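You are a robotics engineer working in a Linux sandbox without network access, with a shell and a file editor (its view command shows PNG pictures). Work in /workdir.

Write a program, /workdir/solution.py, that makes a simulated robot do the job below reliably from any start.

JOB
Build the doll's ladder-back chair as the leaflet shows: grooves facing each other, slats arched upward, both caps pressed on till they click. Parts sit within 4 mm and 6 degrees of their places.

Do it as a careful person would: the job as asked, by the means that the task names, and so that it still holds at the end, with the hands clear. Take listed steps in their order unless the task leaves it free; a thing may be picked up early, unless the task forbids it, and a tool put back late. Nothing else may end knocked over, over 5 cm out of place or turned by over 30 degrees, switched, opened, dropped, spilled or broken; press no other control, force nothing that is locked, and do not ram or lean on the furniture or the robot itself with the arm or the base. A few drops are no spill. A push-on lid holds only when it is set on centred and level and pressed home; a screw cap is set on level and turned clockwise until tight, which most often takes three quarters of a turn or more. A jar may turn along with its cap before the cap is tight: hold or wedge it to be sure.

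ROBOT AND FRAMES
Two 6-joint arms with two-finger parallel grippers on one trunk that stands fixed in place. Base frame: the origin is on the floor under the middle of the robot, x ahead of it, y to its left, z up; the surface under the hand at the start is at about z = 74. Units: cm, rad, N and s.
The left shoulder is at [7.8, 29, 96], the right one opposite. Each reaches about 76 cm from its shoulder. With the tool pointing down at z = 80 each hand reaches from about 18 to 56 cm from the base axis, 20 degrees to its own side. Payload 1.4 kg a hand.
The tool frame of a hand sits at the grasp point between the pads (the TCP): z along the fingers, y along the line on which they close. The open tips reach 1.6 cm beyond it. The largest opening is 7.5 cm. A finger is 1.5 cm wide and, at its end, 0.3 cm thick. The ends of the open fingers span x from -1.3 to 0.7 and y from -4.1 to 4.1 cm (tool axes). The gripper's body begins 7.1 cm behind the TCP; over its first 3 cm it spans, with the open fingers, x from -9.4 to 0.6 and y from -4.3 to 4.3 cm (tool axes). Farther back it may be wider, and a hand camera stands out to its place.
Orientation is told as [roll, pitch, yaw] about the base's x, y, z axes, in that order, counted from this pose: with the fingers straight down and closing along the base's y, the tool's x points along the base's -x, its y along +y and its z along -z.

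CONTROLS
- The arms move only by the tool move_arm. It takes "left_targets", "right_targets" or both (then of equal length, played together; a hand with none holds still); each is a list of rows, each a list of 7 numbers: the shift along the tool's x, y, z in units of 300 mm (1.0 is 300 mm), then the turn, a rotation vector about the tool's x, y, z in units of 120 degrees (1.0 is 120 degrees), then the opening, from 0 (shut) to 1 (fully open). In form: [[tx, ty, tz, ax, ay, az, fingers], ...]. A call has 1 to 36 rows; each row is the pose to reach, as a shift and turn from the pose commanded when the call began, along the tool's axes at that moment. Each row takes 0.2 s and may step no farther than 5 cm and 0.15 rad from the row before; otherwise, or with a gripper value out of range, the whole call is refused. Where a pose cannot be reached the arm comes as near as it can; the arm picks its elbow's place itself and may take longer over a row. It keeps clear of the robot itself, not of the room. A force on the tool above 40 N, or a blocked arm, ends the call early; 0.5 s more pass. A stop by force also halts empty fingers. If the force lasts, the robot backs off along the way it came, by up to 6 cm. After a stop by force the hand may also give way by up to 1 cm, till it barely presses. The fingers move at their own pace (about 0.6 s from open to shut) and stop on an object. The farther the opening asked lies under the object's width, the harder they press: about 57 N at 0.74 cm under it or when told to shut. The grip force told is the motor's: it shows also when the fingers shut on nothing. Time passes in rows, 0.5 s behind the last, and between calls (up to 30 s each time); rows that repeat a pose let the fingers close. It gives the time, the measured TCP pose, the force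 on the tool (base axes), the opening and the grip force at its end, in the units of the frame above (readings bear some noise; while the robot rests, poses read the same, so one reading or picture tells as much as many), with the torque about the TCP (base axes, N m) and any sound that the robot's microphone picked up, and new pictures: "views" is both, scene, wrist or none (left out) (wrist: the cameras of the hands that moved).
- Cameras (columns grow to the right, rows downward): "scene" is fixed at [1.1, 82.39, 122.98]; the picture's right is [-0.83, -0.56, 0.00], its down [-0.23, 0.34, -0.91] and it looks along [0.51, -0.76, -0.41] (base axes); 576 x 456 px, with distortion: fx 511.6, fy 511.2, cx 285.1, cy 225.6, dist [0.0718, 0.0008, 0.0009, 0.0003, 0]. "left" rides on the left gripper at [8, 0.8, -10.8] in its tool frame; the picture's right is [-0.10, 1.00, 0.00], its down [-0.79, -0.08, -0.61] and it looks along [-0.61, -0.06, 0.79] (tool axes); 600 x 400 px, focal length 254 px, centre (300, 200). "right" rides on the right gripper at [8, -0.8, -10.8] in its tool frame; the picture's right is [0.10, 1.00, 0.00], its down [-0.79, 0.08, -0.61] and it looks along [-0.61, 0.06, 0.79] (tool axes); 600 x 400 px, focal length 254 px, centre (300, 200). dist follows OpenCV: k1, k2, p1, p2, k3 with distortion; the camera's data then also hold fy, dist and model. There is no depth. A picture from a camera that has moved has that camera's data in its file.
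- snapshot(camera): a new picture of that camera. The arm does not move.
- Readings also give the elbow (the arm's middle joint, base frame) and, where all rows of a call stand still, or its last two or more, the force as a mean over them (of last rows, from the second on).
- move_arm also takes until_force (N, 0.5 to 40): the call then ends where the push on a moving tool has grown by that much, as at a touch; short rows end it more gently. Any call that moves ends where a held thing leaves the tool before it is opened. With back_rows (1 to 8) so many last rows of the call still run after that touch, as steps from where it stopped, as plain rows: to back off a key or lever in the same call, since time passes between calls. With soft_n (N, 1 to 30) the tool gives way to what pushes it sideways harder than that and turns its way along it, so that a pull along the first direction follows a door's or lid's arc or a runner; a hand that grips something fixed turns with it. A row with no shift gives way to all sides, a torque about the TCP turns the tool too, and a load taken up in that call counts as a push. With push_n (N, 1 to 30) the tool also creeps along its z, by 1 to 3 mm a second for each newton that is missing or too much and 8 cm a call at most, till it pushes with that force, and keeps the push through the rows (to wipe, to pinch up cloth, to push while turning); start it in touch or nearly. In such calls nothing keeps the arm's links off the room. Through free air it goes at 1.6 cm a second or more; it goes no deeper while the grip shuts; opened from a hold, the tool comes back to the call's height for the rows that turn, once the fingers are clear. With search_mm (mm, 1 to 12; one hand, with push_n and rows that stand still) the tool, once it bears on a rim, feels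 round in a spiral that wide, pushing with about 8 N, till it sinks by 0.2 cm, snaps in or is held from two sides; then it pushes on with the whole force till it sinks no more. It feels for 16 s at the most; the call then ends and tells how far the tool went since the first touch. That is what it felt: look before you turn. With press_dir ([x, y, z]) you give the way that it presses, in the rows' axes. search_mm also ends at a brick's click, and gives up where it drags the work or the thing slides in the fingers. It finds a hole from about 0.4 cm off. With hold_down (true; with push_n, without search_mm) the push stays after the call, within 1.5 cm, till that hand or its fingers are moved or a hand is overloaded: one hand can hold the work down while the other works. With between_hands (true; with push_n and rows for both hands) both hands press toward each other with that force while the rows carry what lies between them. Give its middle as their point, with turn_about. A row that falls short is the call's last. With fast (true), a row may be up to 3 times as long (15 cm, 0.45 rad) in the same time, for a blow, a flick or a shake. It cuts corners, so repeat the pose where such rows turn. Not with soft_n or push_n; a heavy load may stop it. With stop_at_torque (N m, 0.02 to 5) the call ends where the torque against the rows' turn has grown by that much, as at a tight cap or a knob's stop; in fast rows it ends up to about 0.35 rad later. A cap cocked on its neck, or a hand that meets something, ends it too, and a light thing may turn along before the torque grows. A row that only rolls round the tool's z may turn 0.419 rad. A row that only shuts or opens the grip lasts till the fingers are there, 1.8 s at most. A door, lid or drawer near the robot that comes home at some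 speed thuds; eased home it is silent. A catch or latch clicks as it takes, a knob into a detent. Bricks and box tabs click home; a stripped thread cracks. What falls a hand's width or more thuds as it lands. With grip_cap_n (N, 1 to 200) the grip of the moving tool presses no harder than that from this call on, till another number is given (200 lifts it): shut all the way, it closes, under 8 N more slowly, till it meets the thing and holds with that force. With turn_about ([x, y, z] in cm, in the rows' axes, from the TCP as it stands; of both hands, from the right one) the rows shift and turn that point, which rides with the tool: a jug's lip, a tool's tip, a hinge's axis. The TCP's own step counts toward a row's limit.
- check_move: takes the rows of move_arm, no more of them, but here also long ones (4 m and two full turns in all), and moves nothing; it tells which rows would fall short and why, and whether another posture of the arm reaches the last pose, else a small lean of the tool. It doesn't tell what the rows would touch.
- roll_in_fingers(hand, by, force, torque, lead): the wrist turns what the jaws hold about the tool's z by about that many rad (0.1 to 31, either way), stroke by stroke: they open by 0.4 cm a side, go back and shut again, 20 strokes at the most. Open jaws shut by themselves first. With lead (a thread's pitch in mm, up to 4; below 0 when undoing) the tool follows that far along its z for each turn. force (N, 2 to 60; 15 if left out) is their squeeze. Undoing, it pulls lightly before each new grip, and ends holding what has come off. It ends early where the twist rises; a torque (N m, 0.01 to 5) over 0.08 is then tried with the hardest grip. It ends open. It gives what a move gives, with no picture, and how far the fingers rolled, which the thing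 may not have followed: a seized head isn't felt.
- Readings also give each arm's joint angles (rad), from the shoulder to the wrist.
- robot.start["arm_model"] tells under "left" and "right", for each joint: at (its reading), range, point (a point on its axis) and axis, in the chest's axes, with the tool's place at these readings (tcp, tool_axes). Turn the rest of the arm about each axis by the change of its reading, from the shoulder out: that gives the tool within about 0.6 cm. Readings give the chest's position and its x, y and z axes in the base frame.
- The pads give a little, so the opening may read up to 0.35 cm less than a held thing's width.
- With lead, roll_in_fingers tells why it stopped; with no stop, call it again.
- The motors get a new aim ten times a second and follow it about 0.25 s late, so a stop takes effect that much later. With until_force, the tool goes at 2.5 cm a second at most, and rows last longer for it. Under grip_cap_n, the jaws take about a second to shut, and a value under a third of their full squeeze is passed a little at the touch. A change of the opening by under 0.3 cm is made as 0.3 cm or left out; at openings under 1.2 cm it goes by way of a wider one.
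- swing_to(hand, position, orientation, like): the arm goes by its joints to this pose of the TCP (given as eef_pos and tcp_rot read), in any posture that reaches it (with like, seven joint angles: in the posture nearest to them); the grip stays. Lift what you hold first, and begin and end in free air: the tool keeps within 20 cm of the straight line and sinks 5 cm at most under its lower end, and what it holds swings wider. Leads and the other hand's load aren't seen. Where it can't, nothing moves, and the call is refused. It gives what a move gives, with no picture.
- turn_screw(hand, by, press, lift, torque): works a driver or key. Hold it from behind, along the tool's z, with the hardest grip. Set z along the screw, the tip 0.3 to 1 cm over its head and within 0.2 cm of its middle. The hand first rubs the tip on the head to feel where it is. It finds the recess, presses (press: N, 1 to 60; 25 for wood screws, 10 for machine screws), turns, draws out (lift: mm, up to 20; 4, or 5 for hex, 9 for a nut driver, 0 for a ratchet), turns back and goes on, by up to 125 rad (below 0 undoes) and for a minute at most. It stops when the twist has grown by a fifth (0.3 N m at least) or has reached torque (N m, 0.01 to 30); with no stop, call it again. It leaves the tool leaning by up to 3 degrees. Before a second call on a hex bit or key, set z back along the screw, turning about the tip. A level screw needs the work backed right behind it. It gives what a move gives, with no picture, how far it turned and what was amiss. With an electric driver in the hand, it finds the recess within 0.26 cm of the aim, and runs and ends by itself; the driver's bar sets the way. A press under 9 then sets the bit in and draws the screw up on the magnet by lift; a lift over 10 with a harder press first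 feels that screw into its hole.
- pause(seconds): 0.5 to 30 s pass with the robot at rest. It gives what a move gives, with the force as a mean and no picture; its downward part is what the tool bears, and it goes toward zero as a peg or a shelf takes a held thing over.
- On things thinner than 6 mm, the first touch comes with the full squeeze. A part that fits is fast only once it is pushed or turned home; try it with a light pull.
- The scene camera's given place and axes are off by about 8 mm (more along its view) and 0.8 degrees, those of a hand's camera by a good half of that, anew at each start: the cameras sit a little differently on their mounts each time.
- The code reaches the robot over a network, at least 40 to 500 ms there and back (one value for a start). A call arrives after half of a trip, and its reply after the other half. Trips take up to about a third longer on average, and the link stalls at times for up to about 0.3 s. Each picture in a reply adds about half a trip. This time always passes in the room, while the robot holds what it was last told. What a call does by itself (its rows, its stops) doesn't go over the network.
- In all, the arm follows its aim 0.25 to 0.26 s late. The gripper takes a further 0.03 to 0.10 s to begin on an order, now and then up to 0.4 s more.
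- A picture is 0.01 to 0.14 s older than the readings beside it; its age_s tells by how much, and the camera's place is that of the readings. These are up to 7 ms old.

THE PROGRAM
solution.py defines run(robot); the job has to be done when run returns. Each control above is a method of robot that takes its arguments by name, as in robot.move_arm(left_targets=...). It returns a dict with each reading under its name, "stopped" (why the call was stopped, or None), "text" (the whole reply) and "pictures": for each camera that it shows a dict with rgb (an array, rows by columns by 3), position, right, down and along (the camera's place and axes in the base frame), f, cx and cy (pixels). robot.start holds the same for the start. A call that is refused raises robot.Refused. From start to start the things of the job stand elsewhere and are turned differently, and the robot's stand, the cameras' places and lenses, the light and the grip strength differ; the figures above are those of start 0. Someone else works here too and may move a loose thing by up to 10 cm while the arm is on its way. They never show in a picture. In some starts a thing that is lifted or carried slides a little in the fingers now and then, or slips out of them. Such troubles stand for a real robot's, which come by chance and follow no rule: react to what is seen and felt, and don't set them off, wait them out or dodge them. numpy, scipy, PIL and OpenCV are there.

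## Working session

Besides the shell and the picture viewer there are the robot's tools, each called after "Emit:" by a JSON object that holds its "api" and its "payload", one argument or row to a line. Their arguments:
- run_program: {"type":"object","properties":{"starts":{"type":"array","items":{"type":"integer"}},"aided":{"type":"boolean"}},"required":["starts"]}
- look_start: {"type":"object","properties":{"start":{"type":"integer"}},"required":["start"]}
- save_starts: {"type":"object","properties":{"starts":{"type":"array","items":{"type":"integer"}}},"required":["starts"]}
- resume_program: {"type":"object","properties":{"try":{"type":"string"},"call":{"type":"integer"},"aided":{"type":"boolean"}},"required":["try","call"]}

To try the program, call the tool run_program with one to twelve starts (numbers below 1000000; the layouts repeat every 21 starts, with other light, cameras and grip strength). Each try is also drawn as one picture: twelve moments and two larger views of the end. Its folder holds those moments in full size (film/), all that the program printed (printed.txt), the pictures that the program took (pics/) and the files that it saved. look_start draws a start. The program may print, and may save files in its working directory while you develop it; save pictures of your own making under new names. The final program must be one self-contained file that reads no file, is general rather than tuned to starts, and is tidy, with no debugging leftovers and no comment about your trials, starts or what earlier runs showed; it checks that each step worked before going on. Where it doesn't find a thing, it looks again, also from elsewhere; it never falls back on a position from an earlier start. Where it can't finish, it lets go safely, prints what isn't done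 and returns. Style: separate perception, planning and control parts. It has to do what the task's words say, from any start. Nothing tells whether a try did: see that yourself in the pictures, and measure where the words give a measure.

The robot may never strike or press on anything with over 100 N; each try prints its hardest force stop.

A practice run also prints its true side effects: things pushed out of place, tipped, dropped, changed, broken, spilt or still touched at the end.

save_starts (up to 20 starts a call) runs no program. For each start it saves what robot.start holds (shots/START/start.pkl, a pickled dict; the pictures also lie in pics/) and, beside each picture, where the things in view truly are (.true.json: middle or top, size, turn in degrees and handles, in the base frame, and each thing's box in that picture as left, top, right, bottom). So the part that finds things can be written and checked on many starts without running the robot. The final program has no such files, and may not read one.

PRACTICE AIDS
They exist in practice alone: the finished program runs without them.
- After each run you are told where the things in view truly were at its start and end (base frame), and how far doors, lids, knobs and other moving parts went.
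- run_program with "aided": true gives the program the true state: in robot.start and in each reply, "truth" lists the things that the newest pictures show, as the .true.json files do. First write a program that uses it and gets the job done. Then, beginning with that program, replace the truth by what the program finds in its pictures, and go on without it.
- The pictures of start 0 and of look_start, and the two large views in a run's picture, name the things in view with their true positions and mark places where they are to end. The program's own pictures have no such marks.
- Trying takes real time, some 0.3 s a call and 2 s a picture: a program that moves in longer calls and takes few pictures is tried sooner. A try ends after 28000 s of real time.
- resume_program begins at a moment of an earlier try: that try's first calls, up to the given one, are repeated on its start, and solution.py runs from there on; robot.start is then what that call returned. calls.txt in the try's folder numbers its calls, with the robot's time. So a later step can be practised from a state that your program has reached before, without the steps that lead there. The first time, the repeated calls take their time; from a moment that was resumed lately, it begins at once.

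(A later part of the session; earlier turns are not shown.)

```bash
cd /workdir && wc -l src/*.py && ls dev && cat src/p0_geometry.py src/p1_models.py
```

```text
   136 src/p0_geometry.py
   236 src/p1_models.py
   411 src/p2_perception.py
   259 src/p2b_scene.py
    66 src/p3a_kin.py
   394 src/p3b_planner.py
   143 src/p4_control.py
   255 src/p5_handling.py
   268 src/p6_job.py
  2168 total
b1.py
b2.py
ba.py
base.py
brief.sh
build.sh
c1.py
c2.py
c3.py
c4.py
calls.py
d1.py
d2.py
e1.py
e2.py
e3.py
e4.py
e5.py
ed.py
fake.py
j1.py
k1.py
lag.py
lib.py
mont.py
plot.py
r1.py
r2.py
rec.py
s1.py
s2.py
s3.py
s4.py
s5.py
s6.py
s7.py
s8.py
show.py
t.py
t1.py
t10.py
t11.py
t12.py
t2.py
t3.py
t4.py
t5.py
t6.py
t7.py
t8.py
t9.py
toy.py
truth.py
vis0.py
wrap.py
x_body.py
x_meet.py
x_post.py
x_survey.py
"""Builds the doll's ladder-back chair with two arms.

The parts of this file, in order: geometry, models, perception, planning,
control and the job itself. Lengths are in cm, forces in N, joint angles in
rad and all other angles in degrees. A pose is a 4 x 4 matrix.
"""
import itertools
import re
from collections import namedtuple
from functools import cached_property

import cv2
import numpy as np
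from scipy.spatial import ConvexHull
from scipy.spatial.distance import cdist
from scipy.spatial.transform import Rotation

SIDES = ('left', 'right')
TABLE_Z = 74.0


class Trouble(Exception):
    """A step did not work out; the message says how."""


def other_side(side):
    return SIDES[1 - SIDES.index(side)]


# =============================================================================
# Geometry
# =============================================================================

FINGERS_DOWN = np.diag([-1.0, 1.0, -1.0, 1.0])
X, Y, Z = np.eye(3)


def pose(rotation, position):
    T = np.eye(4)
    T[:3, :3], T[:3, 3] = rotation, position
    return T


def shift(x=0.0, y=0.0, z=0.0):
    return pose(np.eye(3), (x, y, z))


def from_twist(twist):
    """The pose of a shift and a rotation vector (rad), given as six numbers."""
    return pose(cv2.Rodrigues(np.array(twist[3:], float))[0], twist[:3])


def to_twist(T):
    return np.r_[T[:3, 3], Rotation.from_matrix(T[:3, :3]).as_rotvec()]


def turn(axis, degrees):
    return pose(cv2.Rodrigues(unit(axis) * np.radians(degrees))[0], 0.0)


def about(point, T):
    """The motion T, carried out about a point instead of the origin."""
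    return shift(*point) @ T @ shift(*-np.asarray(point))


def inverse(T):
    return pose(T[:3, :3].T, -T[:3, :3].T @ T[:3, 3])


def apply(T, points):
    return np.asarray(points) @ T[:3, :3].T + T[:3, 3]


def unit(vector):
    return np.asarray(vector, float) / np.linalg.norm(vector)


def heading(vector):
    return np.degrees(np.arctan2(vector[1], vector[0]))


def wrap(degrees):
    return (degrees + 180.0) % 360.0 - 180.0


def tilt(T):
    return np.degrees(np.arccos(np.clip(T[2, 2], -1.0, 1.0)))


def gap(A, B):
    """Distance and angle between two poses."""
    twist = to_twist(inverse(A) @ B)
    return np.linalg.norm(twist[:3]), np.degrees(np.linalg.norm(twist[3:]))


def tool_pose(position, yaw, pitch):
    """Fingers down, then swung up by `pitch` toward the heading `yaw`."""
    return shift(*position) @ turn(Z, yaw) @ turn(Y, -pitch) @ FINGERS_DOWN


def tool_poses(yaws, pitches, rolls):
    """A stack of poses at the origin, turned as by `tool_pose` and then rolled about the fingers."""
    poses = np.tile(np.eye(4), (len(yaws), 1, 1))
    poses[:, :3, :3] = Rotation.from_euler('ZYZ', np.c_[yaws, -pitches, -rolls], degrees=True).as_matrix()
    return poses @ FINGERS_DOWN


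def corners(*ranges):
    return np.array(list(itertools.product(*ranges)), float)


def circle(radius, z, count):
    angles = np.arange(count) * 2 * np.pi / count
    return np.c_[radius * np.cos(angles), radius * np.sin(angles), np.full(count, z)]


def raised(T, height):
    return shift(z=height) @ T


def on_table(T):
    return shift(*T[:2, 3], TABLE_Z) @ turn(Z, heading(T[:3, 0]))


def between(A, B, share):
    return A @ from_twist(share * to_twist(inverse(A) @ B))


def slide(start, spot, angle, share=1.0):
    """A thing's pose on its straight way to a spot while it turns about the vertical by an angle."""
    return shift(*share * (spot - start[:3, 3])) @ about(start[:3, 3], turn(Z, share * angle)) @ start


def level_with(rest, T):
    """The pose that is as high and as tilted as `rest`, but placed and turned as T is."""
    return slide(rest, np.r_[T[:2, 3], rest[2, 3]], heading((T @ inverse(rest))[:3, 0]))


# =============================================================================
# Models
# =============================================================================
# A part's origin is the middle of its underside. The chair's back is at +y,
# a post's groove faces its +x, and a slat's length lies along its x.

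SEAT_Z = 8.5
SOCKET_X, SOCKET_Y = 4.2, 3.59
RECESS_X, RECESS_Y, RECESS_Z = 3.86, (-3.59, 2.11), 7.95
POST_HALF, TENON, GROOVE_FOOT, POST_TOP, PIN_TOP = 0.735, 1.81, 3.8, 14.8, 15.7
SLAT_OUTER, BAND_END, SLAT_HEIGHT = 3.84, 3.43, 3.6
BALL_RADIUS, BALL_Z, COLLAR_RADIUS = 0.94, 1.55, 0.84
PAD_X, PAD_Y, PAD_TOP = 3.78, 2.78, 1.67
BOARD_TOP = 0.8

# Where the parts belong: posts, slats and pad in the frame, a cap on its post.
SOCKETS = [shift(m * SOCKET_X, SOCKET_Y, SEAT_Z - TENON) @ turn(Z, 90 + 90 * m) for m in (-1, 1)]
GROOVES_TOP = shift(0, SOCKET_Y, SEAT_Z - TENON + POST_TOP)
RUNGS = [shift(0, SOCKET_Y, SEAT_Z - TENON + GROOVE_FOOT + level * SLAT_HEIGHT) for level in range(3)]
SEAT = shift(0, np.mean(RECESS_Y), RECESS_Z)
ON_PIN = shift(z=POST_TOP)
EITHER_WAY = [turn(Z, 0), turn(Z, 180)]


class Shape:
    """Convex solids, which hide and block, and the edges that a camera sees."""

    def __init__(self, spacing=0.15):
        self.spacing, self.solids, self.lines = spacing, [], []

    def solid(self, points):
        self.solids.append(np.array(points, float))

    def line(self, *points):
        self.lines += zip(points, points[1:])

    def ring(self, xs, ys, z):
        self.line(*[(xs[i], ys[j], z) for i, j in ((0, 0), (1, 0), (1, 1), (0, 1), (0, 0))])

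    def uprights(self, xs, ys, zs):
        for x, y in itertools.product(xs, ys):
            self.line((x, y, zs[0]), (x, y, zs[1]))

    def box(self, xs, ys, zs, rings=(0, 1)):
        self.solid(corners(xs, ys, zs))
        self.uprights(xs, ys, zs)
        for end in rings:
            self.ring(xs, ys, zs[end])

    @cached_property
    def vertices(self):
        return np.vstack(self.solids)

    @cached_property
    def centre(self):
        return (self.vertices.min(0) + self.vertices.max(0)) / 2

    @cached_property
    def radius(self):
        return np.linalg.norm(self.vertices - self.centre, axis=1).max()

    @cached_property
    def faces(self):
        """The planes of all solids, and the index at which each solid's begin."""
        planes = [np.unique(ConvexHull(solid).equations.round(5), axis=0) for solid in self.solids]
        return np.vstack(planes), np.cumsum([0] + [len(p) for p in planes[:-1]])

    @cached_property
    def skin(self):
        """Points spread over the surface, for distance checks."""
        lines = [(solid[a], solid[b]) for solid in self.solids for face in ConvexHull(solid).simplices
                 for a, b in itertools.combinations(face, 2)]
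        points = np.vstack([self.vertices, sample_lines(lines, 0.7)[0]])
        return points[np.unique(np.floor(points / (4 * self.spacing)), axis=0, return_index=True)[1]]

    @cached_property
    def edges(self):
        return sample_lines(self.lines, self.spacing)

    def outline(self, eye):
        """Points on the edges, the step to the next point, and each point's edge."""
        return self.edges

    def distance(self, points):
        planes, starts = self.faces
        return np.maximum.reduceat(points @ planes[:, :3].T + planes[:, 3], starts, axis=1).min(1)

    def hides(self, eye, points, grow):
        """Which of the points are hidden from the eye, with the solids grown a little."""
        planes, starts = self.faces
        rate = (points - eye) @ planes[:, :3].T + 1e-12
        hit = (grow - planes[:, :3] @ eye - planes[:, 3]) / rate
        enter = np.maximum.reduceat(np.where(rate < 0, hit, -np.inf), starts, axis=1)
        leave = np.minimum.reduceat(np.where(rate > 0, hit, np.inf), starts, axis=1)
        return ((enter < leave) & (enter > 0) & (enter < 1)).any(1)


def sample_lines(lines, spacing):
    lines = np.array(lines, float)
    spans = lines[:, 1] - lines[:, 0]
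    counts = np.maximum(1, np.round(np.linalg.norm(spans, axis=1) / spacing)).astype(int)
    edge = np.repeat(np.arange(len(lines)), counts)
    along = np.concatenate([(np.arange(count) + 0.5) / count for count in counts])
    return lines[edge, 0] + along[:, None] * spans[edge], (spans / counts[:, None])[edge], edge


class CapShape(Shape):
    """A ball on a collar; its outline depends on where it is seen from."""

    def __init__(self):
        super().__init__(0.1)
        self.solid(np.vstack([circle(COLLAR_RADIUS, z, 12) for z in (0, 0.95)]))
        ball = np.vstack([circle(np.cos(a), np.sin(a), 8) for a in np.radians([-70, -35, 0, 35, 70])])
        self.solid(ball * BALL_RADIUS + BALL_Z * Z)

    def outline(self, eye):
        toward = eye - BALL_Z * Z
        sine = min(BALL_RADIUS / np.linalg.norm(toward), 1.0)
        across = unit(np.cross(toward, Z) + 1e-9 * X)
        axes = np.array([across, np.cross(unit(toward), across), unit(toward)])
        ball = BALL_RADIUS * circle(np.sqrt(1 - sine ** 2), sine, 40) @ axes + BALL_Z * Z
        lines = [pair for loop in (ball, circle(COLLAR_RADIUS, 0, 40)) for pair in zip(loop, np.roll(loop, 1, 0))]
        lines += [(foot, foot + 0.95 * Z) for foot in (across * COLLAR_RADIUS, -across * COLLAR_RADIUS)]
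        points, steps, edge = sample_lines(lines, self.spacing)
        return points, steps, np.where(edge < 80, edge // 5, edge)


def frame_shape():
    shape = Shape()
    wide, deep, under = 4.99, 4.38, 7.25
    shape.ring((-wide, wide), (-deep, deep), SEAT_Z)
    for z in (SEAT_Z, RECESS_Z):
        shape.ring((-RECESS_X, RECESS_X), RECESS_Y, z)
    shape.line((-wide, 2.82, under), (-wide, -deep, under), (wide, -deep, under), (wide, 2.82, under))
    shape.line((-3.46, deep, under), (3.46, deep, under))
    shape.solid(corners((-wide, wide), (-deep, deep), (under, RECESS_Z)))
    for m, inner in zip((-1, 1), RECESS_Y):
        shape.solid(corners((-wide, wide), (inner, m * deep), (under, SEAT_Z)))
        shape.solid(corners((m * RECESS_X, m * wide), (-deep, deep), (under, SEAT_Z)))
        shape.ring((m * SOCKET_X - 0.475, m * SOCKET_X + 0.475), (SOCKET_Y - 0.475, SOCKET_Y + 0.475), SEAT_Z)
        shape.uprights([m * wide], (-deep, deep), (under, SEAT_Z))
        shape.box((m * 3.46, m * wide), (2.82, deep), (0, under), rings=[0])
        shape.box((m * 3.84, m * 4.89), (-4.32, -3.15), (0, under), rings=[0])
        shape.solid(corners((m * 4.09, m * 4.51), (-3.15, 2.82), (2.64, 3.29)))
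        for x, z in itertools.product((m * 4.09, m * 4.51), (2.64, 3.29)):
            shape.line((x, -3.15, z), (x, 2.82, z))
    for x, ys, zs in ((4.09, (-0.33, 0.1), (2.77, 3.17)), (3.81, (-3.92, -3.45), (4.05, 4.7))):
        shape.solid(corners((-x, x), ys, zs))
        for y, z in itertools.product(ys, zs):
            shape.line((-x, y, z), (x, y, z))
    return shape


def post_shape():
    shape = Shape()
    half, tenon, slot, floor, foot = POST_HALF, 0.445, 0.26, 0.31, GROOVE_FOOT
    square = (-half, half)
    shape.box((-tenon, tenon), (-tenon, tenon), (0, TENON), rings=[0])
    shape.ring(square, square, TENON)
    shape.uprights(square, square, (TENON, POST_TOP))
    shape.line((-half, half, POST_TOP), (-half, -half, POST_TOP))
    shape.line((half, slot, foot), (half, -slot, foot))
    shape.solid(corners((-half, floor), square, (TENON, POST_TOP)))
    shape.solid(corners(square, square, (TENON, foot)))
    shape.solid(np.vstack([circle(0.25, z, 8) for z in (POST_TOP, PIN_TOP)]))
    for m in (-1, 1):
        shape.line(*[(x, m * y, POST_TOP) for x, y in ((-half, half), (half, half), (half, slot), (floor, slot))])
        shape.line((half, m * slot, foot), (half, m * slot, POST_TOP))
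        shape.solid(corners(square, (m * slot, m * half), (TENON, POST_TOP)))
    return shape


def slat_band(x):
    """The heights of the lower and upper edge of a slat's arched band."""
    arch = 0.5 + 0.5 * np.cos(np.pi * x / BAND_END)
    return np.array([0.9 + 1.17 * arch, 2.08 + 1.27 * arch])


def slat_shape():
    shape = Shape()
    faces, outer = (-0.2, 0.2), SLAT_OUTER
    for m in (-1, 1):
        shape.solid(corners((m * BAND_END, m * outer), faces, (0, SLAT_HEIGHT)))
        shape.uprights([m * outer], faces, (0, SLAT_HEIGHT))
        for z, band in zip((0, SLAT_HEIGHT), slat_band(BAND_END)):
            shape.ring((m * BAND_END, m * outer), faces, z)
            shape.uprights([m * BAND_END], faces, (z, band))
    xs = np.linspace(-BAND_END, BAND_END, 13)
    curves = [np.c_[xs, np.full(13, y), zs] for y in faces for zs in slat_band(xs)]
    for curve in curves:
        shape.line(*curve)
    for k in range(12):
        shape.solid(np.vstack([curve[k:k + 2] + [-0.03 * X, 0.03 * X] for curve in curves]))
    return shape


def pad_shape():
    shape = Shape()
    shape.box((-PAD_X, PAD_X), (-PAD_Y, PAD_Y), (0, 0.55))
    shape.box((-3.71, 3.71), (-2.72, 2.72), (0.55, PAD_TOP), rings=[1])
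    return shape


def board_shape(holder, racks):
    shape = Shape(0.3)
    shape.solid(corners((-12, 12), (-12.5, 12.5), (0, BOARD_TOP)))
    shape.ring((-12, 12), (-12.5, 12.5), BOARD_TOP)
    for (x, y), long, wide, top in [(holder, 1.27, 1.27, 2.58)] + [(rack, 4.39, 0.73, 1.58) for rack in racks]:
        shape.box((x - long, x + long), (y - wide, y + wide), (BOARD_TOP, top))
    return shape


def finger_shape(m):
    """The finger on the side m of the tool's y, with its pad at y = 0."""
    shape = Shape()
    front = np.array([(0.62, 0.26, 1.6), (0.72, 0.41, 0.3), (0.72, 0.67, -1.18), (0.75, 2.19, -4.84)]) * (1, m, 1)
    back = np.array([(0.6, 0, 1.6), (-0.57, 0, 1.58), (-2.59, 0, -1.11), (-3.83, 0, -3.14)])
    shape.line(*front[::-1], *back)
    shape.solid(np.vstack([front[:3], front[:3] * (1, 0, 1), back[:3], back[:3] + 0.26 * m * Y]))
    shape.solid(np.vstack([front[2:], front[2:] * (1, 0, 1), back[2:], back[2:] + 0.5 * m * Y,
                           corners((-7.0, 0.7), (0, 2.5 * m), [-7.0]), [(0.7, 2.5 * m, -5.8)]]))
    return shape


def palm_shape(camera):
    """The gripper's body with the wrist, the camera and its stalk."""
    shape = Shape(0.3)
    shape.solid(corners((-9.4, 0.6), (-4.3, 4.3), (-10.2, -7.0)))
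    shape.solid(corners((-7.0, 0.7), (-3.5, 3.5), (-7.0, -6.0)))
    shape.solid(np.vstack([circle(4.0, z, 8) for z in (-21, -10)]) - 4.4 * X)
    lens = apply(camera, corners((-1.2, 1.2), (-1.2, 1.2), (-2.2, 0.6)))
    shape.solid(lens)
    shape.solid(np.vstack([corners(*[(c - 0.6, c + 0.6) for c in end]) for end in ((-1.5, 0, -13), lens.mean(0))]))
    return shape
```

```bash
cd /workdir && cat src/p3a_kin.py src/p3b_planner.py
```

```text
# =============================================================================
# Planning
# =============================================================================

class Kinematics:
    """One arm: a swivel, three parallel hinges, a wrist hinge and a roll."""

    AXES = (Z, Y, Y, Y, X, Z)
    STIFFNESS = 100 * np.array([80.0, 80.0, 80.0, 10.0, 10.0, 10.0])    # N cm per rad

    def __init__(self, start, side):
        model, joints = start['arm_model'][side], [0, 1, 3, 4, 5, 6]
        chest = pose(np.array(start['chest axes']).T, start['chest position'])
        points = apply(chest, np.array(model['point'])[joints])
        axes = np.array(model['axis'])[joints] @ chest[:3, :3].T
        tool = chest @ from_twist(to_twist(pose(np.array(model['tool_axes']).T, model['tcp'])))
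        wrist = points[5] + axes[5] * (axes[5] @ (points[4] - points[5]))
        self.base = np.r_[points[0, :2], points[1, 2]]
        chain = np.array([self.base, points[1], points[2], points[3], wrist])
        self.lengths = np.linalg.norm(np.diff(chain, axis=0), axis=1)
        out, upper, fore, drop = self.lengths
        self.links = [shift(*self.base), shift(x=out), shift(z=upper), shift(z=fore), shift(z=-drop), shift()]
        self.tool = FINGERS_DOWN @ shift(*-apply(inverse(tool), wrist))
        q = self.joints(tool)
        signs = np.sign([F[:3, :3] @ own @ given for F, own, given in zip(self.frames(q), self.AXES, axes)])
        spans = np.array(model['range'])[joints] - np.array(model['at'])[joints, None]
        self.low, self.high = np.sort(q[:, None] + signs[:, None] * spans).T
        self.low[1] = max(self.low[1], -1.0)        # leaning back farther, the arm meets the trunk

    def frames(self, q):
        steps = (link @ from_twist(np.r_[0, 0, 0, axis * angle]) for link, axis, angle in zip(self.links, self.AXES, q))
        return list(itertools.accumulate(steps, np.matmul))

    def tcp(self, q):
        return self.frames(q)[-1] @ self.tool

    def joints(self, tcp):
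        """Joint angles for a pose, or for a stack of poses; the arm is straight where it is too far off."""
        out, upper, fore, drop = self.lengths
        ahead, aside, up, _ = np.moveaxis(shift(*-self.base) @ tcp @ inverse(self.tool), (-2, -1), (0, 1))
        swivel = np.arctan2(aside[3], ahead[3])
        ahead, aside = np.cos(swivel) * ahead + np.sin(swivel) * aside, np.cos(swivel) * aside - np.sin(swivel) * ahead
        pitch = np.arctan2(ahead[2], up[2])
        hinge, roll = -np.arcsin(np.clip(aside[2], -1, 1)), np.arctan2(aside[0], aside[1])
        x, z = ahead[3] + drop * np.sin(pitch) - out, up[3] + drop * np.cos(pitch)
        elbow = np.arccos(np.clip((x * x + z * z - upper ** 2 - fore ** 2) / (2 * upper * fore), -1, 1))
        shoulder = np.arctan2(x, z) - np.arctan2(fore * np.sin(elbow), upper + fore * np.cos(elbow))
        return np.stack([swivel, shoulder, elbow, pitch - shoulder - elbow, hinge, roll], -1)

    def slack(self, q):
        """How far (rad) joint angles lie inside their ranges."""
        return np.min([np.minimum(q - self.low, self.high - q).min(-1), q[..., 2] - 0.4, 1.25 - abs(q[..., 4])], 0)

    def within_range(self, q):
        return np.clip(q, np.maximum(self.low + 0.06, [-9, -9, 0.5, -9, -9, -9]), self.high - 0.06)

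    def give(self, q, force, point):
        """How far the joints' aims must lead for the hand to push with a force at a point."""
        torques = [np.cross(point - F[:3, 3], force) @ F[:3, :3] @ axis for F, axis in zip(self.frames(q), self.AXES)]
        return np.array(torques) / self.STIFFNESS

    def outward(self, point):
        """The heading from the shoulder to a point."""
        return heading(np.asarray(point)[:2] - self.base[:2])


# The tool's pose in the part's frame, the width held, the opening beforehand, how much it is disliked,
# and how far the shutting fingers lean the part over.
Grasp = namedtuple('Grasp', 'T width opening cost lean', defaults=[np.eye(4)])


def tips_at(point, yaw, pitch):
    """The tool's pose with the lowest corner of the fingertips at the height of a point, and centred over it."""
    return tool_pose(np.add(point, 0.6 * abs(np.sin(np.radians(pitch))) * Z), yaw, pitch) @ shift(z=-1.6)


def grasps_for(kind):
    """The grasps from above, by which a part is put in and pressed home."""
    if kind == 'frame':
        rims = [((m * 4.43, -0.7), 90, 1.15) for m in (-1, 1)] + [((0, -3.97), 0, 0.8), ((0, 3.26), 0, 2.22)]
        return [Grasp(tips_at((*spot, RECESS_Z + 0.06), yaw + flip, pitch), width, width + 2.2, abs(pitch - 14) / 20)
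                for spot, yaw, width in rims for flip in (0, 180) for pitch in (8, 20, 32)]
    if kind == 'post':
        return [Grasp(tool_pose(height * Z, yaw, pitch), 1.5, 4.2, abs(pitch - 34) / 12 + 4 * (yaw != 180))
                for yaw in (0, 90, 180, 270) for pitch, height in ((25, 11.0), (34, 10.2), (42, 10.2), (50, 10.2))]
    if kind == 'slat':
        return [Grasp(way @ tips_at((0.5, 0, 1.8), 0, pitch), 0.4, 2.6, pitch / 20 + abs(lean) / 2, turn(X, lean))
                for way in EITHER_WAY for pitch in (15, 22, 29, 36, 43) for lean in (0, -6, 6, -12, 12)]
    if kind == 'cap':
        return [Grasp(tool_pose(BALL_Z * Z, yaw, pitch) @ shift(x=0.15, z=-0.6), 1.85, 4.0, abs(pitch - 25) / 20)
                for yaw in range(0, 360, 20) for pitch in (5, 15, 25, 35, 45)]
    return [Grasp(way @ tips_at((0, 0, 0.75), 0, pitch), 5.5, 7.5, abs(pitch - 10) / 20)
            for way in EITHER_WAY for pitch in (-20, -10, 0, 10, 20, 30)]


def side_grasps_for(kind):
    """The grasps by which a part that lies on its side is taken up."""
    if kind == 'cap':
        return [Grasp(tool_pose(BALL_Z * Z, yaw, pitch) @ shift(x=0.15, z=-1.0), 1.85, 4.0, 2 + abs(pitch) / 30)
                for yaw in range(0, 360, 20) for pitch in (-105, -90, -75, -60, -45, 70, 80, 90, 100, 115)]
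    if kind == 'post':
        spots = [roll @ shift(z=height) @ turn(Y, 90) @ way for roll in turned(90) for height in (3.2, 5) for way in EITHER_WAY]
        width, depth, most_lean = 1.5, 0.55, 15
    elif kind == 'slat':
        flank = shift(1.9, 0, slat_band(1.9).mean()) @ turn(Y, 28)
        spots = [way @ flank @ turn(X, face) for way in EITHER_WAY for face in (-90, 90)]
        width, depth, most_lean = 1.1, 0.2, 8
    else:
        return []
    return [Grasp(spot @ tips_at(-depth * Z, 0, pitch), width, width + 1.8, abs(pitch) / 15 + abs(lean) / 4,
                  spot @ turn(X, lean) @ inverse(spot))
            for spot in spots for pitch in (-15, 0, 15, 30) for lean in (0, -most_lean, most_lean)]


def all_grasps_for(kind):
    return grasps_for(kind) + side_grasps_for(kind)


def final_grasps_for(kind):
    """The grasps by which a part can be brought to its place."""
    return all_grasps_for(kind) if kind == 'cap' else grasps_for(kind)


def held_from_above(part):
    return tilt(part.T) > 120


def pokes_at(point):
    """The ways of setting the shut fingertips on a point of a part."""
    return [Grasp(tips_at(point, yaw, pitch), 0.0, 0.0, pitch / 30) for yaw in (0, 90, 180, 270) for pitch in (10, 25, 40)]


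class Mating:
    """A point of a held part and the opening in the chair that it has to enter.

    `attitude` is the part's turn relative to the frame; `mouth` is a point of the part `host`.
    """

    def __init__(self, part, tip, attitude, host, mouth):
        self.part, self.tip, self.attitude = part, np.array(tip, float), attitude
        self.host, self.mouth = host, mouth

    @property
    def opening(self):
        """The opening's pose, level and turned as the chair is."""
        return shift(*apply(self.host.world, self.mouth)) @ turn(Z, heading(self.host.lineage[-1].world[:3, 0]))

    @property
    def offset(self):
        return apply(inverse(self.opening) @ self.part.world, self.tip)

    def tool(self, x=0.0, y=0.0, z=0.0):
        """The pose of the tool that gives the tip this offset from the opening."""
        return self.opening @ shift(x, y, z) @ self.attitude @ shift(*-self.tip) @ inverse(self.part.T)


class Planner:
    """Chooses places, grasps, viewpoints and paths that are in reach and clear of things."""

    ROOM_TO_WORK, ROOM_TO_PASS = 1.0, 2.6
    BEST_SITE = np.array([37.0, 1.0, TABLE_Z])
    TRUNK = corners([9], range(-12, 13, 4), range(80, 130, 4))
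    PLATFORM = np.vstack([corners([x], np.arange(-42, 43, 1.5), [z]) for x, z in ((16, 80), (16, 83.3), (13, 83.3), (10, 83.3))])

    def __init__(self, start, scene):
        self.scene = scene
        self.arms = {side: Kinematics(start, side) for side in SIDES}

    def as_read(self, side, tcp):
        """What the readings will say when the tool truly is at a pose."""
        hand = self.scene.hands[side]
        return tcp @ hand.read.seen_from(hand.tcp)

    def slack(self, side, tcp):
        arm = self.arms[side]
        return arm.slack(arm.joints(self.as_read(side, tcp))) - 0.05

    def limbs(self, side, tcp):
        """Points on the middle lines of an arm's column, upper arm and forearm."""
        arm = self.arms[side]
        base, shoulder, elbow, hinge, wrist = (F[:3, 3] for F in arm.frames(arm.joints(tcp))[:5])
        return (np.linspace(base - 13 * Z, base, 5), np.linspace(shoulder, elbow, 8),
                np.vstack([np.linspace(elbow, hinge, 8), np.linspace(hinge, wrist, 3)]))

    def obstacles(self, side, with_other_hand=True, without=None):
        """Points on all that a hand could run into, and the extra berth that each one gets."""
        other = self.scene.hands[other_side(side)]
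        groups = [(self.TRUNK, 0.0), (self.PLATFORM, 2.2)]
        groups += [(apply(thing.world, thing.shape.skin), 0.0) for thing in self.scene.known()
                   if without not in thing.lineage and (not thing.held or (with_other_hand and other.tcp in thing.lineage))]
        if with_other_hand:
            groups += [(apply(node.world, node.shape.skin), 2.0) for node in other.fingers + [other.palm]]
            groups.append((np.vstack(self.limbs(other_side(side), other.tcp.world)), 6.0))
        return np.vstack([points for points, _ in groups]), np.concatenate([np.full(len(p), berth) for p, berth in groups])

    def clearance(self, side, tcp, obstacles, width=None, loaded=False):
        """The room round a hand at a pose. Fingers and their load need 1 cm less, which is credited to them."""
        hand, (points, berths) = self.scene.hands[side], obstacles
        width = hand.width if width is None else width
        bodies = [(tcp, hand.palm.shape, 0.0)]
        bodies += [(tcp @ shift(y=m * width / 2), finger.shape, 1.0) for m, finger in zip((-1, 1), hand.fingers)]
        if loaded:
            bodies += [(tcp @ thing.seen_from(hand.tcp), thing.shape, 1.0) for thing in self.scene.family(hand.tcp)]
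        (column, upper_arm, forearm), eye = self.limbs(side, tcp), [(tcp @ hand.mount)[:3, 3]]
        room = min((cdist(forearm, points) - berths).min() - 4.5, cdist(eye, column).min() - 9, cdist(eye, upper_arm).min() - 7.3)
        for T, shape, credit in bodies:
            vertices, local = apply(T, shape.vertices), apply(inverse(T), points)
            room = min(room, credit + (vertices[:, 2] - self.scene.ground(vertices)).min())
            near = np.linalg.norm(local - shape.centre, axis=1) < shape.radius + berths + 4
            if near.any():
                room = min(room, credit + (shape.distance(local[near]) - berths[near]).min())
        return min(room, 4.0)

    def _through(self, side, stops):
        """Closely spaced poses along straight lines in joint space."""
        arm, poses = self.arms[side], []
        error = inverse(self.as_read(side, np.eye(4)))
        joints = [arm.joints(self.as_read(side, stop)) for stop in stops]
        joints[1:-1] = [arm.within_range(q) for q in joints[1:-1]]
        for a, b in zip(joints, joints[1:]):
            distance, angle = gap(arm.tcp(a), arm.tcp(b))
            count = int(np.ceil(max(distance / 2.2, angle / 5.5, np.abs(b - a).max() / 0.12)))
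            poses += [arm.tcp(q) @ error for q in np.linspace(a, b, count + 1)[1:]]
        return poses or [stops[-1]]

    def path(self, side, goal, width=None):
        """Poses that take a hand and its load to a goal, over or round what is in the way; None if there are none."""
        hand, obstacles = self.scene.hands[side], self.obstacles(side)
        start, width = hand.tcp.world, max(hand.width, width or 0.0)
        ends = [(T[:3, 3], self.clearance(side, T, obstacles, width, True)) for T in (start, goal)]

        def shortfall(T):
            needed = min([self.ROOM_TO_PASS] + [room - 0.4 + 0.1 * np.linalg.norm(T[:3, 3] - at) for at, room in ends])
            return needed - self.clearance(side, T, obstacles, width, True)

        def drawn_back(T, level, back):
            inward = unit(np.r_[self.arms[side].base[:2] - T[:2, 3], 0])
            return shift(*(back * inward + max(0.0, level - T[2, 3]) * Z)) @ T

        low, high = sorted([start[2, 3], goal[2, 3]])
        routes = [[start, goal]]
        for level, back in itertools.product([low + 4, low + 9] + list(np.arange(high, 117, 4)), (0, 7, 14)):
            tops = [drawn_back(T, level, back) for T in (start, goal)]
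            routes += [[start, *tops, goal], [start, raised(start, 3), *tops, raised(goal, 3), goal]][:1 + bool(back)]
        routes.sort(key=lambda stops: sum(gap(a, b)[0] for a, b in zip(stops, stops[1:])))
        best, least = None, 1.0
        for stops in routes:
            poses, worst = self._through(side, stops), 0.0
            for T in poses:
                worst = max(worst, shortfall(T))
                if worst >= least:
                    break
            else:
                best, least = poses, worst
                if worst == 0:
                    break
        return best

    def lookout(self, side, number=0):
        """Poses high over a hand's own side from which it overlooks the table; the first is its resting place."""
        x, y, z, yaw, pitch = [(28, 26, 104, -6, 13), (30, 38, 102, 14, 0), (30, 17, 103, 5, 0), (37, 22, 103, 15, 26)][number]
        m = 1 if side == 'left' else -1
        return tool_pose((x, m * y, z), m * yaw, pitch)

    def _out_of_view(self, side, tcp, points):
        """Which points the camera of a shut hand misses from a pose: those beside its picture or behind the hand."""
        hand, local = self.scene.hands[side], apply(inverse(tcp), points)
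        x, y, depth = apply(inverse(hand.mount), local).T
        behind = [node.shape.hides(hand.mount[:3, 3], local, 0.3) for node in hand.fingers + [hand.palm]]
        return np.any(behind + [abs(x) > 1.1 * depth, abs(y) > 0.72 * depth], 0)

    def viewpoint(self, side, points, elevation, across=None):
        """A pose from which a shut hand's camera sees the points and the chair, as square to the heading `across` as may be."""
        hand, target = self.scene.hands[side], np.mean(points, 0)
        obstacles, outward = self.obstacles(side), self.arms[side].outward(target)
        blockers = [node for node in self.scene.blockers() if node.parent is not hand.tcp]
        seat = apply(self.scene.frame.world, corners((-5, 0, 5), (-4, 4), [SEAT_Z]))
        bearing, dip, distance, aside, above = corners(outward + np.arange(-75, 76, 12.5), elevation + np.array([-12, 0, 12]),
                                                       range(17, 33, 3), range(-40, 41, 20), range(-22, 27, 12)).T
        eyes = target - distance[:, None] * tool_poses(bearing, 90 - dip, 0 * dip)[:, :3, 2]
        tcps = tool_poses(bearing + aside, 52 + above - dip, 0 * dip) @ shift(*-hand.mount[:3, 3])
        tcps[:, :3, 3] += eyes
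        costs = distance + abs(dip - elevation) / 5 + abs(bearing + aside - outward) / 25 + cdist(eyes, [hand.camera.position])[:, 0] / 20
        costs += 0 if across is None else 14 * abs(np.cos(np.radians(bearing - across)))
        costs[self.slack(side, tcps) < 0.05] = np.inf
        best, least = self.lookout(side), np.inf
        for k in np.argsort(costs):
            if costs[k] < least:
                missed = hidden(eyes[k], points, blockers) | self._out_of_view(side, tcps[k], points)
                cost = costs[k] + 30 * missed.mean() + 10 * self._out_of_view(side, tcps[k], seat).mean()
                if cost < least and self.clearance(side, tcps[k], obstacles, 0.0) > 3.0:
                    best, least = tcps[k], cost
        if across is not None: eye = (best @ hand.mount)[:3, 3]; DBG('view', side, float(least), 'far %.0f off %.0f seat %.1f' % (np.linalg.norm(eye - target), wrap(2 * (heading(target - eye) - across - 90)) / 2, 1 - self._out_of_view(side, best, seat).mean()))  #DEV
        return best

    def site(self, part):
        """A free place for the chair, well away from a part that is wanted; where it stands, if that is nearly as good."""
        spots = corners(np.arange(33, 46, 0.5), np.arange(-12, 12.1, 0.5), [TABLE_Z])
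        spots = np.vstack([spots, on_table(self.scene.frame.world)[:3, 3]])
        cost = np.linalg.norm(spots - self.BEST_SITE, axis=1) / 2
        for thing in self.scene.known():
            if self.scene.frame not in thing.lineage and not thing.held:
                room = thing.shape.distance(apply(inverse(thing.world), spots + 0.5 * Z))
                cost += 15 * np.maximum(0, 8.5 - room) + (thing is part) * np.maximum(0, 16 - room)
        return self.stance(spots[-1] if cost[-1] < cost.min() + 1.2 else spots[cost.argmin()])

    def stance(self, spot):
        """The chair's pose at a spot: turned so that each arm can set in a post and watch the other at it."""
        return shift(*spot[:2], TABLE_Z) @ turn(Z, self.arms['left'].outward(spot) - 28)

    def strain(self, side, tcp, leeway=0.0):
        """Grows as poses near the joints' ends, lie far out or lean out of the arm's plane; infinite out of reach."""
        arm, slack = self.arms[side], np.minimum(self.slack(side, tcp), self.slack(side, raised(tcp, 5))) + leeway
        out = np.linalg.norm(tcp[..., :2, 3] - arm.base[:2], axis=-1)
        return np.where(slack > 0, 0.2 / (abs(slack) + 0.05), np.inf) + out / 15 + abs(arm.joints(tcp)[..., 4])

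    def pick_cost(self, side, part, grasp, obstacles):
        """How awkward it is to take a part so; infinite if it can't be done."""
        tcp = part.world @ grasp.lean @ grasp.T
        strain = self.strain(side, tcp) if tcp[2, 2] < -0.5 else np.inf
        if strain == np.inf or self.clearance(side, raised(tcp, 0.3), obstacles, grasp.opening) < self.ROOM_TO_WORK:
            return np.inf
        room_above = self.clearance(side, raised(tcp, 2.5), obstacles, grasp.opening)
        return grasp.cost + strain + 2 * max(0, 2.2 - room_above) + 3 * abs(tcp[2, 1])

    def picks(self, part, grasps):
        """The cost, hand and grasp of each way in which an empty hand can take a part, the easiest first."""
        options = []
        for side, hand in self.scene.hands.items():
            if not self.scene.family(hand.tcp):
                obstacles = self.obstacles(side, False)
                options += [(self.pick_cost(side, part, grasp, obstacles), side, grasp) for grasp in grasps]
        return sorted((option for option in options if option[0] < np.inf), key=lambda option: option[0])

    def best_place(self, side, grasp, places, leeway=0.0):
        """The cost and number of the place to which a hand most easily brings what it holds so."""
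        obstacles, tcps = self.obstacles(side, False), np.reshape(places, (-1, 4, 4)) @ grasp.T
        strains = self.strain(side, tcps, leeway / 10)
        for k in np.argsort(strains):
            if strains[k] < np.inf and self.clearance(side, tcps[k], obstacles, grasp.width + 0.8) > self.ROOM_TO_WORK - leeway:
                return 2 * strains[k], k
        return np.inf, None

    def useful(self, side, grasps, places):
        """Those of the grasps with which a hand gets to one of the places, each at the cost of that."""
        return [grasp._replace(cost=cost) for grasp in grasps if (cost := self.best_place(side, grasp, places)[0]) < np.inf]

    def transfer(self, part, grasps, places):
        """The best hand and grasp to take a part to one of the places; None if there is none."""
        best, least = None, np.inf
        for cost, side, grasp in self.picks(part, grasps):
            cost += self.best_place(side, grasp, places)[0] if cost + 4 < least else np.inf
            if cost < least:
                best, least = (side, grasp), cost
        return best

    def _room_between(self, giver, held, grasp):
        """The room between two hands on one part."""
        giving, taking = self.scene.hands[giver], self.scene.hands[other_side(giver)]
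        points = np.vstack([finger.shape.skin + m * held.width / 2 * Y for m, finger in zip((-1, 1), giving.fingers)] + [giving.palm.shape.skin])
        points = apply(inverse(grasp.T) @ held.T, points)
        rooms = [finger.shape.distance(points - m * width / 2 * Y).min()
                 for m, finger in zip((-1, 1), taking.fingers) for width in (grasp.width, grasp.opening)]
        return min(rooms + [taking.palm.shape.distance(points).min() - 1])

    def _taking_poses(self, side, count=20000):
        """Many poses between the arms in which a hand could take a part over, and how awkward each is."""
        draws = self.scene.random.uniform((30, -25, 86, -20, 0, -100), (55, 25, 112, 110, 85, 100), (count, 6))
        poses = tool_poses(draws[:, 3] * (1 if side == 'right' else -1), draws[:, 4], draws[:, 5])
        poses[:, :3, 3] = draws[:, :3]
        over_chair = np.maximum(0, 16 - np.linalg.norm(draws[:, :2] - self.scene.frame.position[:2], axis=1))
        costs = self.strain(side, poses) + self.strain(side, poses @ shift(z=-5)) + draws[:, 2] / 8 + over_chair / 4
        return poses[costs < np.inf], costs[costs < np.inf]

    def meetings(self, giver, held, grasps):
        """Yields the giver's pose and the taker's grasp for each way of handing over a part held so, the easiest first."""
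        taker, options = other_side(giver), []
        grasps = [grasp for grasp in grasps if gap(grasp.lean, np.eye(4))[1] < 1 and self._room_between(giver, held, grasp) > 0.45]
        if not grasps:
            return
        (takings, strains), obstacles = self._taking_poses(taker), self.obstacles(giver, False)
        for grasp in grasps:
            givings = takings @ (inverse(grasp.T) @ held.T)
            costs = np.where(givings[:, 2, 2] < 0.2, self.strain(giver, givings) + strains + grasp.cost, np.inf)
            best = [k for k in np.argsort(costs)[:150] if costs[k] < np.inf]
            options.append((costs.min(), givings[best], takings[best], grasp))
        for _, givings, takings, grasp in sorted(options, key=lambda option: option[0]):
            for giving, taking in zip(givings, takings):
                ends = ((giver, giving), (taker, taking), (taker, taking @ shift(z=-5)))
                if all(self.clearance(side, tcp, obstacles, grasp.opening, True) > 3.5 for side, tcp in ends) \
                        and cdist(self.limbs(giver, giving)[2], self.limbs(taker, taking)[2]).min() > 14:
                    yield giving, grasp
                    break

    def relay(self, part, holds, places):
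        """Of some holds (hand and grasp), the first from which the fewest hand-overs lead to one of the places.

        Gives that hold and the first meeting, or None. Only posts and slats have room for two hands.
        """
        if part.kind not in ('post', 'slat'):
            return None
        useful = {side: self.useful(side, grasps_for(part.kind), places) for side in SIDES}

        def last_meeting(side, held):
            return next(self.meetings(side, held, useful[other_side(side)]), None)

        for hold in holds:
            if meeting := last_meeting(*hold):
                return hold, meeting
        for hold in holds:
            for meeting in self.meetings(*hold, all_grasps_for(part.kind)):
                if last_meeting(other_side(hold[0]), meeting[1]):
                    return hold, meeting
        return None

    def first_hold(self, part, places):
        """The hand and grasp by which to pick up a part that is to go to one of the places; None if there is none."""
        choice = self.transfer(part, final_grasps_for(part.kind), places)
        if choice or self.scene.fitted([part]):
            return choice
        holds = [(side, grasp) for _, side, grasp in self.picks(part, all_grasps_for(part.kind))[:20]]
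        plan = self.relay(part, holds, places)
        return plan[0] if plan else next(iter(holds), None)

    def resting_place(self, side, part, places):
        """A pose on a free bit of the table for the part in a hand, best one from which it can later go straight to one of the places."""
        arm, obstacles, options = self.arms[side], self.obstacles(side, False), []
        spots = corners(np.arange(34, 50), np.arange(-45, 46), [TABLE_Z])
        heights = self.scene.ground(spots[:, None] + circle(part.shape.radius + 1, 0, 12))
        spots[:, 2] = heights.max(1)
        room = cdist(spots[:, :2], obstacles[0][obstacles[0][:, 2] > TABLE_Z + BOARD_TOP + 0.1, :2]).min(1) - part.shape.radius
        spot = spots[np.argmin(abs(np.linalg.norm((spots - arm.base)[:, :2], axis=1) - 33) / 4 + 20 * np.ptp(heights, 1) - np.minimum(room, 10))]
        later = np.array([grasp.T for grasp in self.useful(side, final_grasps_for(part.kind), places)] or [inverse(part.T)])
        for number, attitude in enumerate([part.world, tool_pose((0, 0, 0), 0, 15) @ part.T]):
            for place in turned(15, attitude):
                place = shift(*spot - np.r_[apply(place, part.shape.centre)[:2], apply(place, part.shape.vertices)[:, 2].min()]) @ place
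                tcp, again = place @ inverse(part.T), place @ later
                ease = np.where(again[:, 2, 2] < -0.6, self.strain(side, again) + 3 * abs(again[:, 2, 1]), np.inf).min()
                tight = max(0, 2 - self.clearance(side, raised(tcp, 1.5), obstacles, loaded=True))
                options.append((self.strain(side, tcp) + min(ease, 10) + 10 * (number + tight), place))
        return min(options, key=lambda option: option[0])[1]

    def shove(self, part, grasps, goal):
        """The hand, grasp and turn that bring a part to a goal's spot, turned as far toward the goal as one grasp can."""
        wanted, options = heading((goal @ inverse(part.world))[:3, 0]), []
        for cost, side, grasp in self.picks(part, grasps):
            obstacles = self.obstacles(side, False, part)
            for whole in (wanted, wanted - np.copysign(360, wanted)):
                for angle in np.linspace(whole, 0, 2 + int(abs(whole) / 15)):
                    way = [slide(part.world, goal[:3, 3], angle, share) @ grasp.T for share in (1, 0.8, 0.6, 0.4, 0.2)]
                    if all(self.strain(side, tcp) < np.inf for tcp in way) \
                            and self.clearance(side, raised(way[0], 1), obstacles, grasp.opening) > 0.9:
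                        left_over = abs(whole - angle)
                        options.append((cost + 5 * (left_over > 0) + left_over / 20, side, grasp, angle))
                        break
        if not options:
            raise Trouble(f'no hand can take the {part.kind} as it lies')
        return min(options, key=lambda option: option[0])[1:]
```

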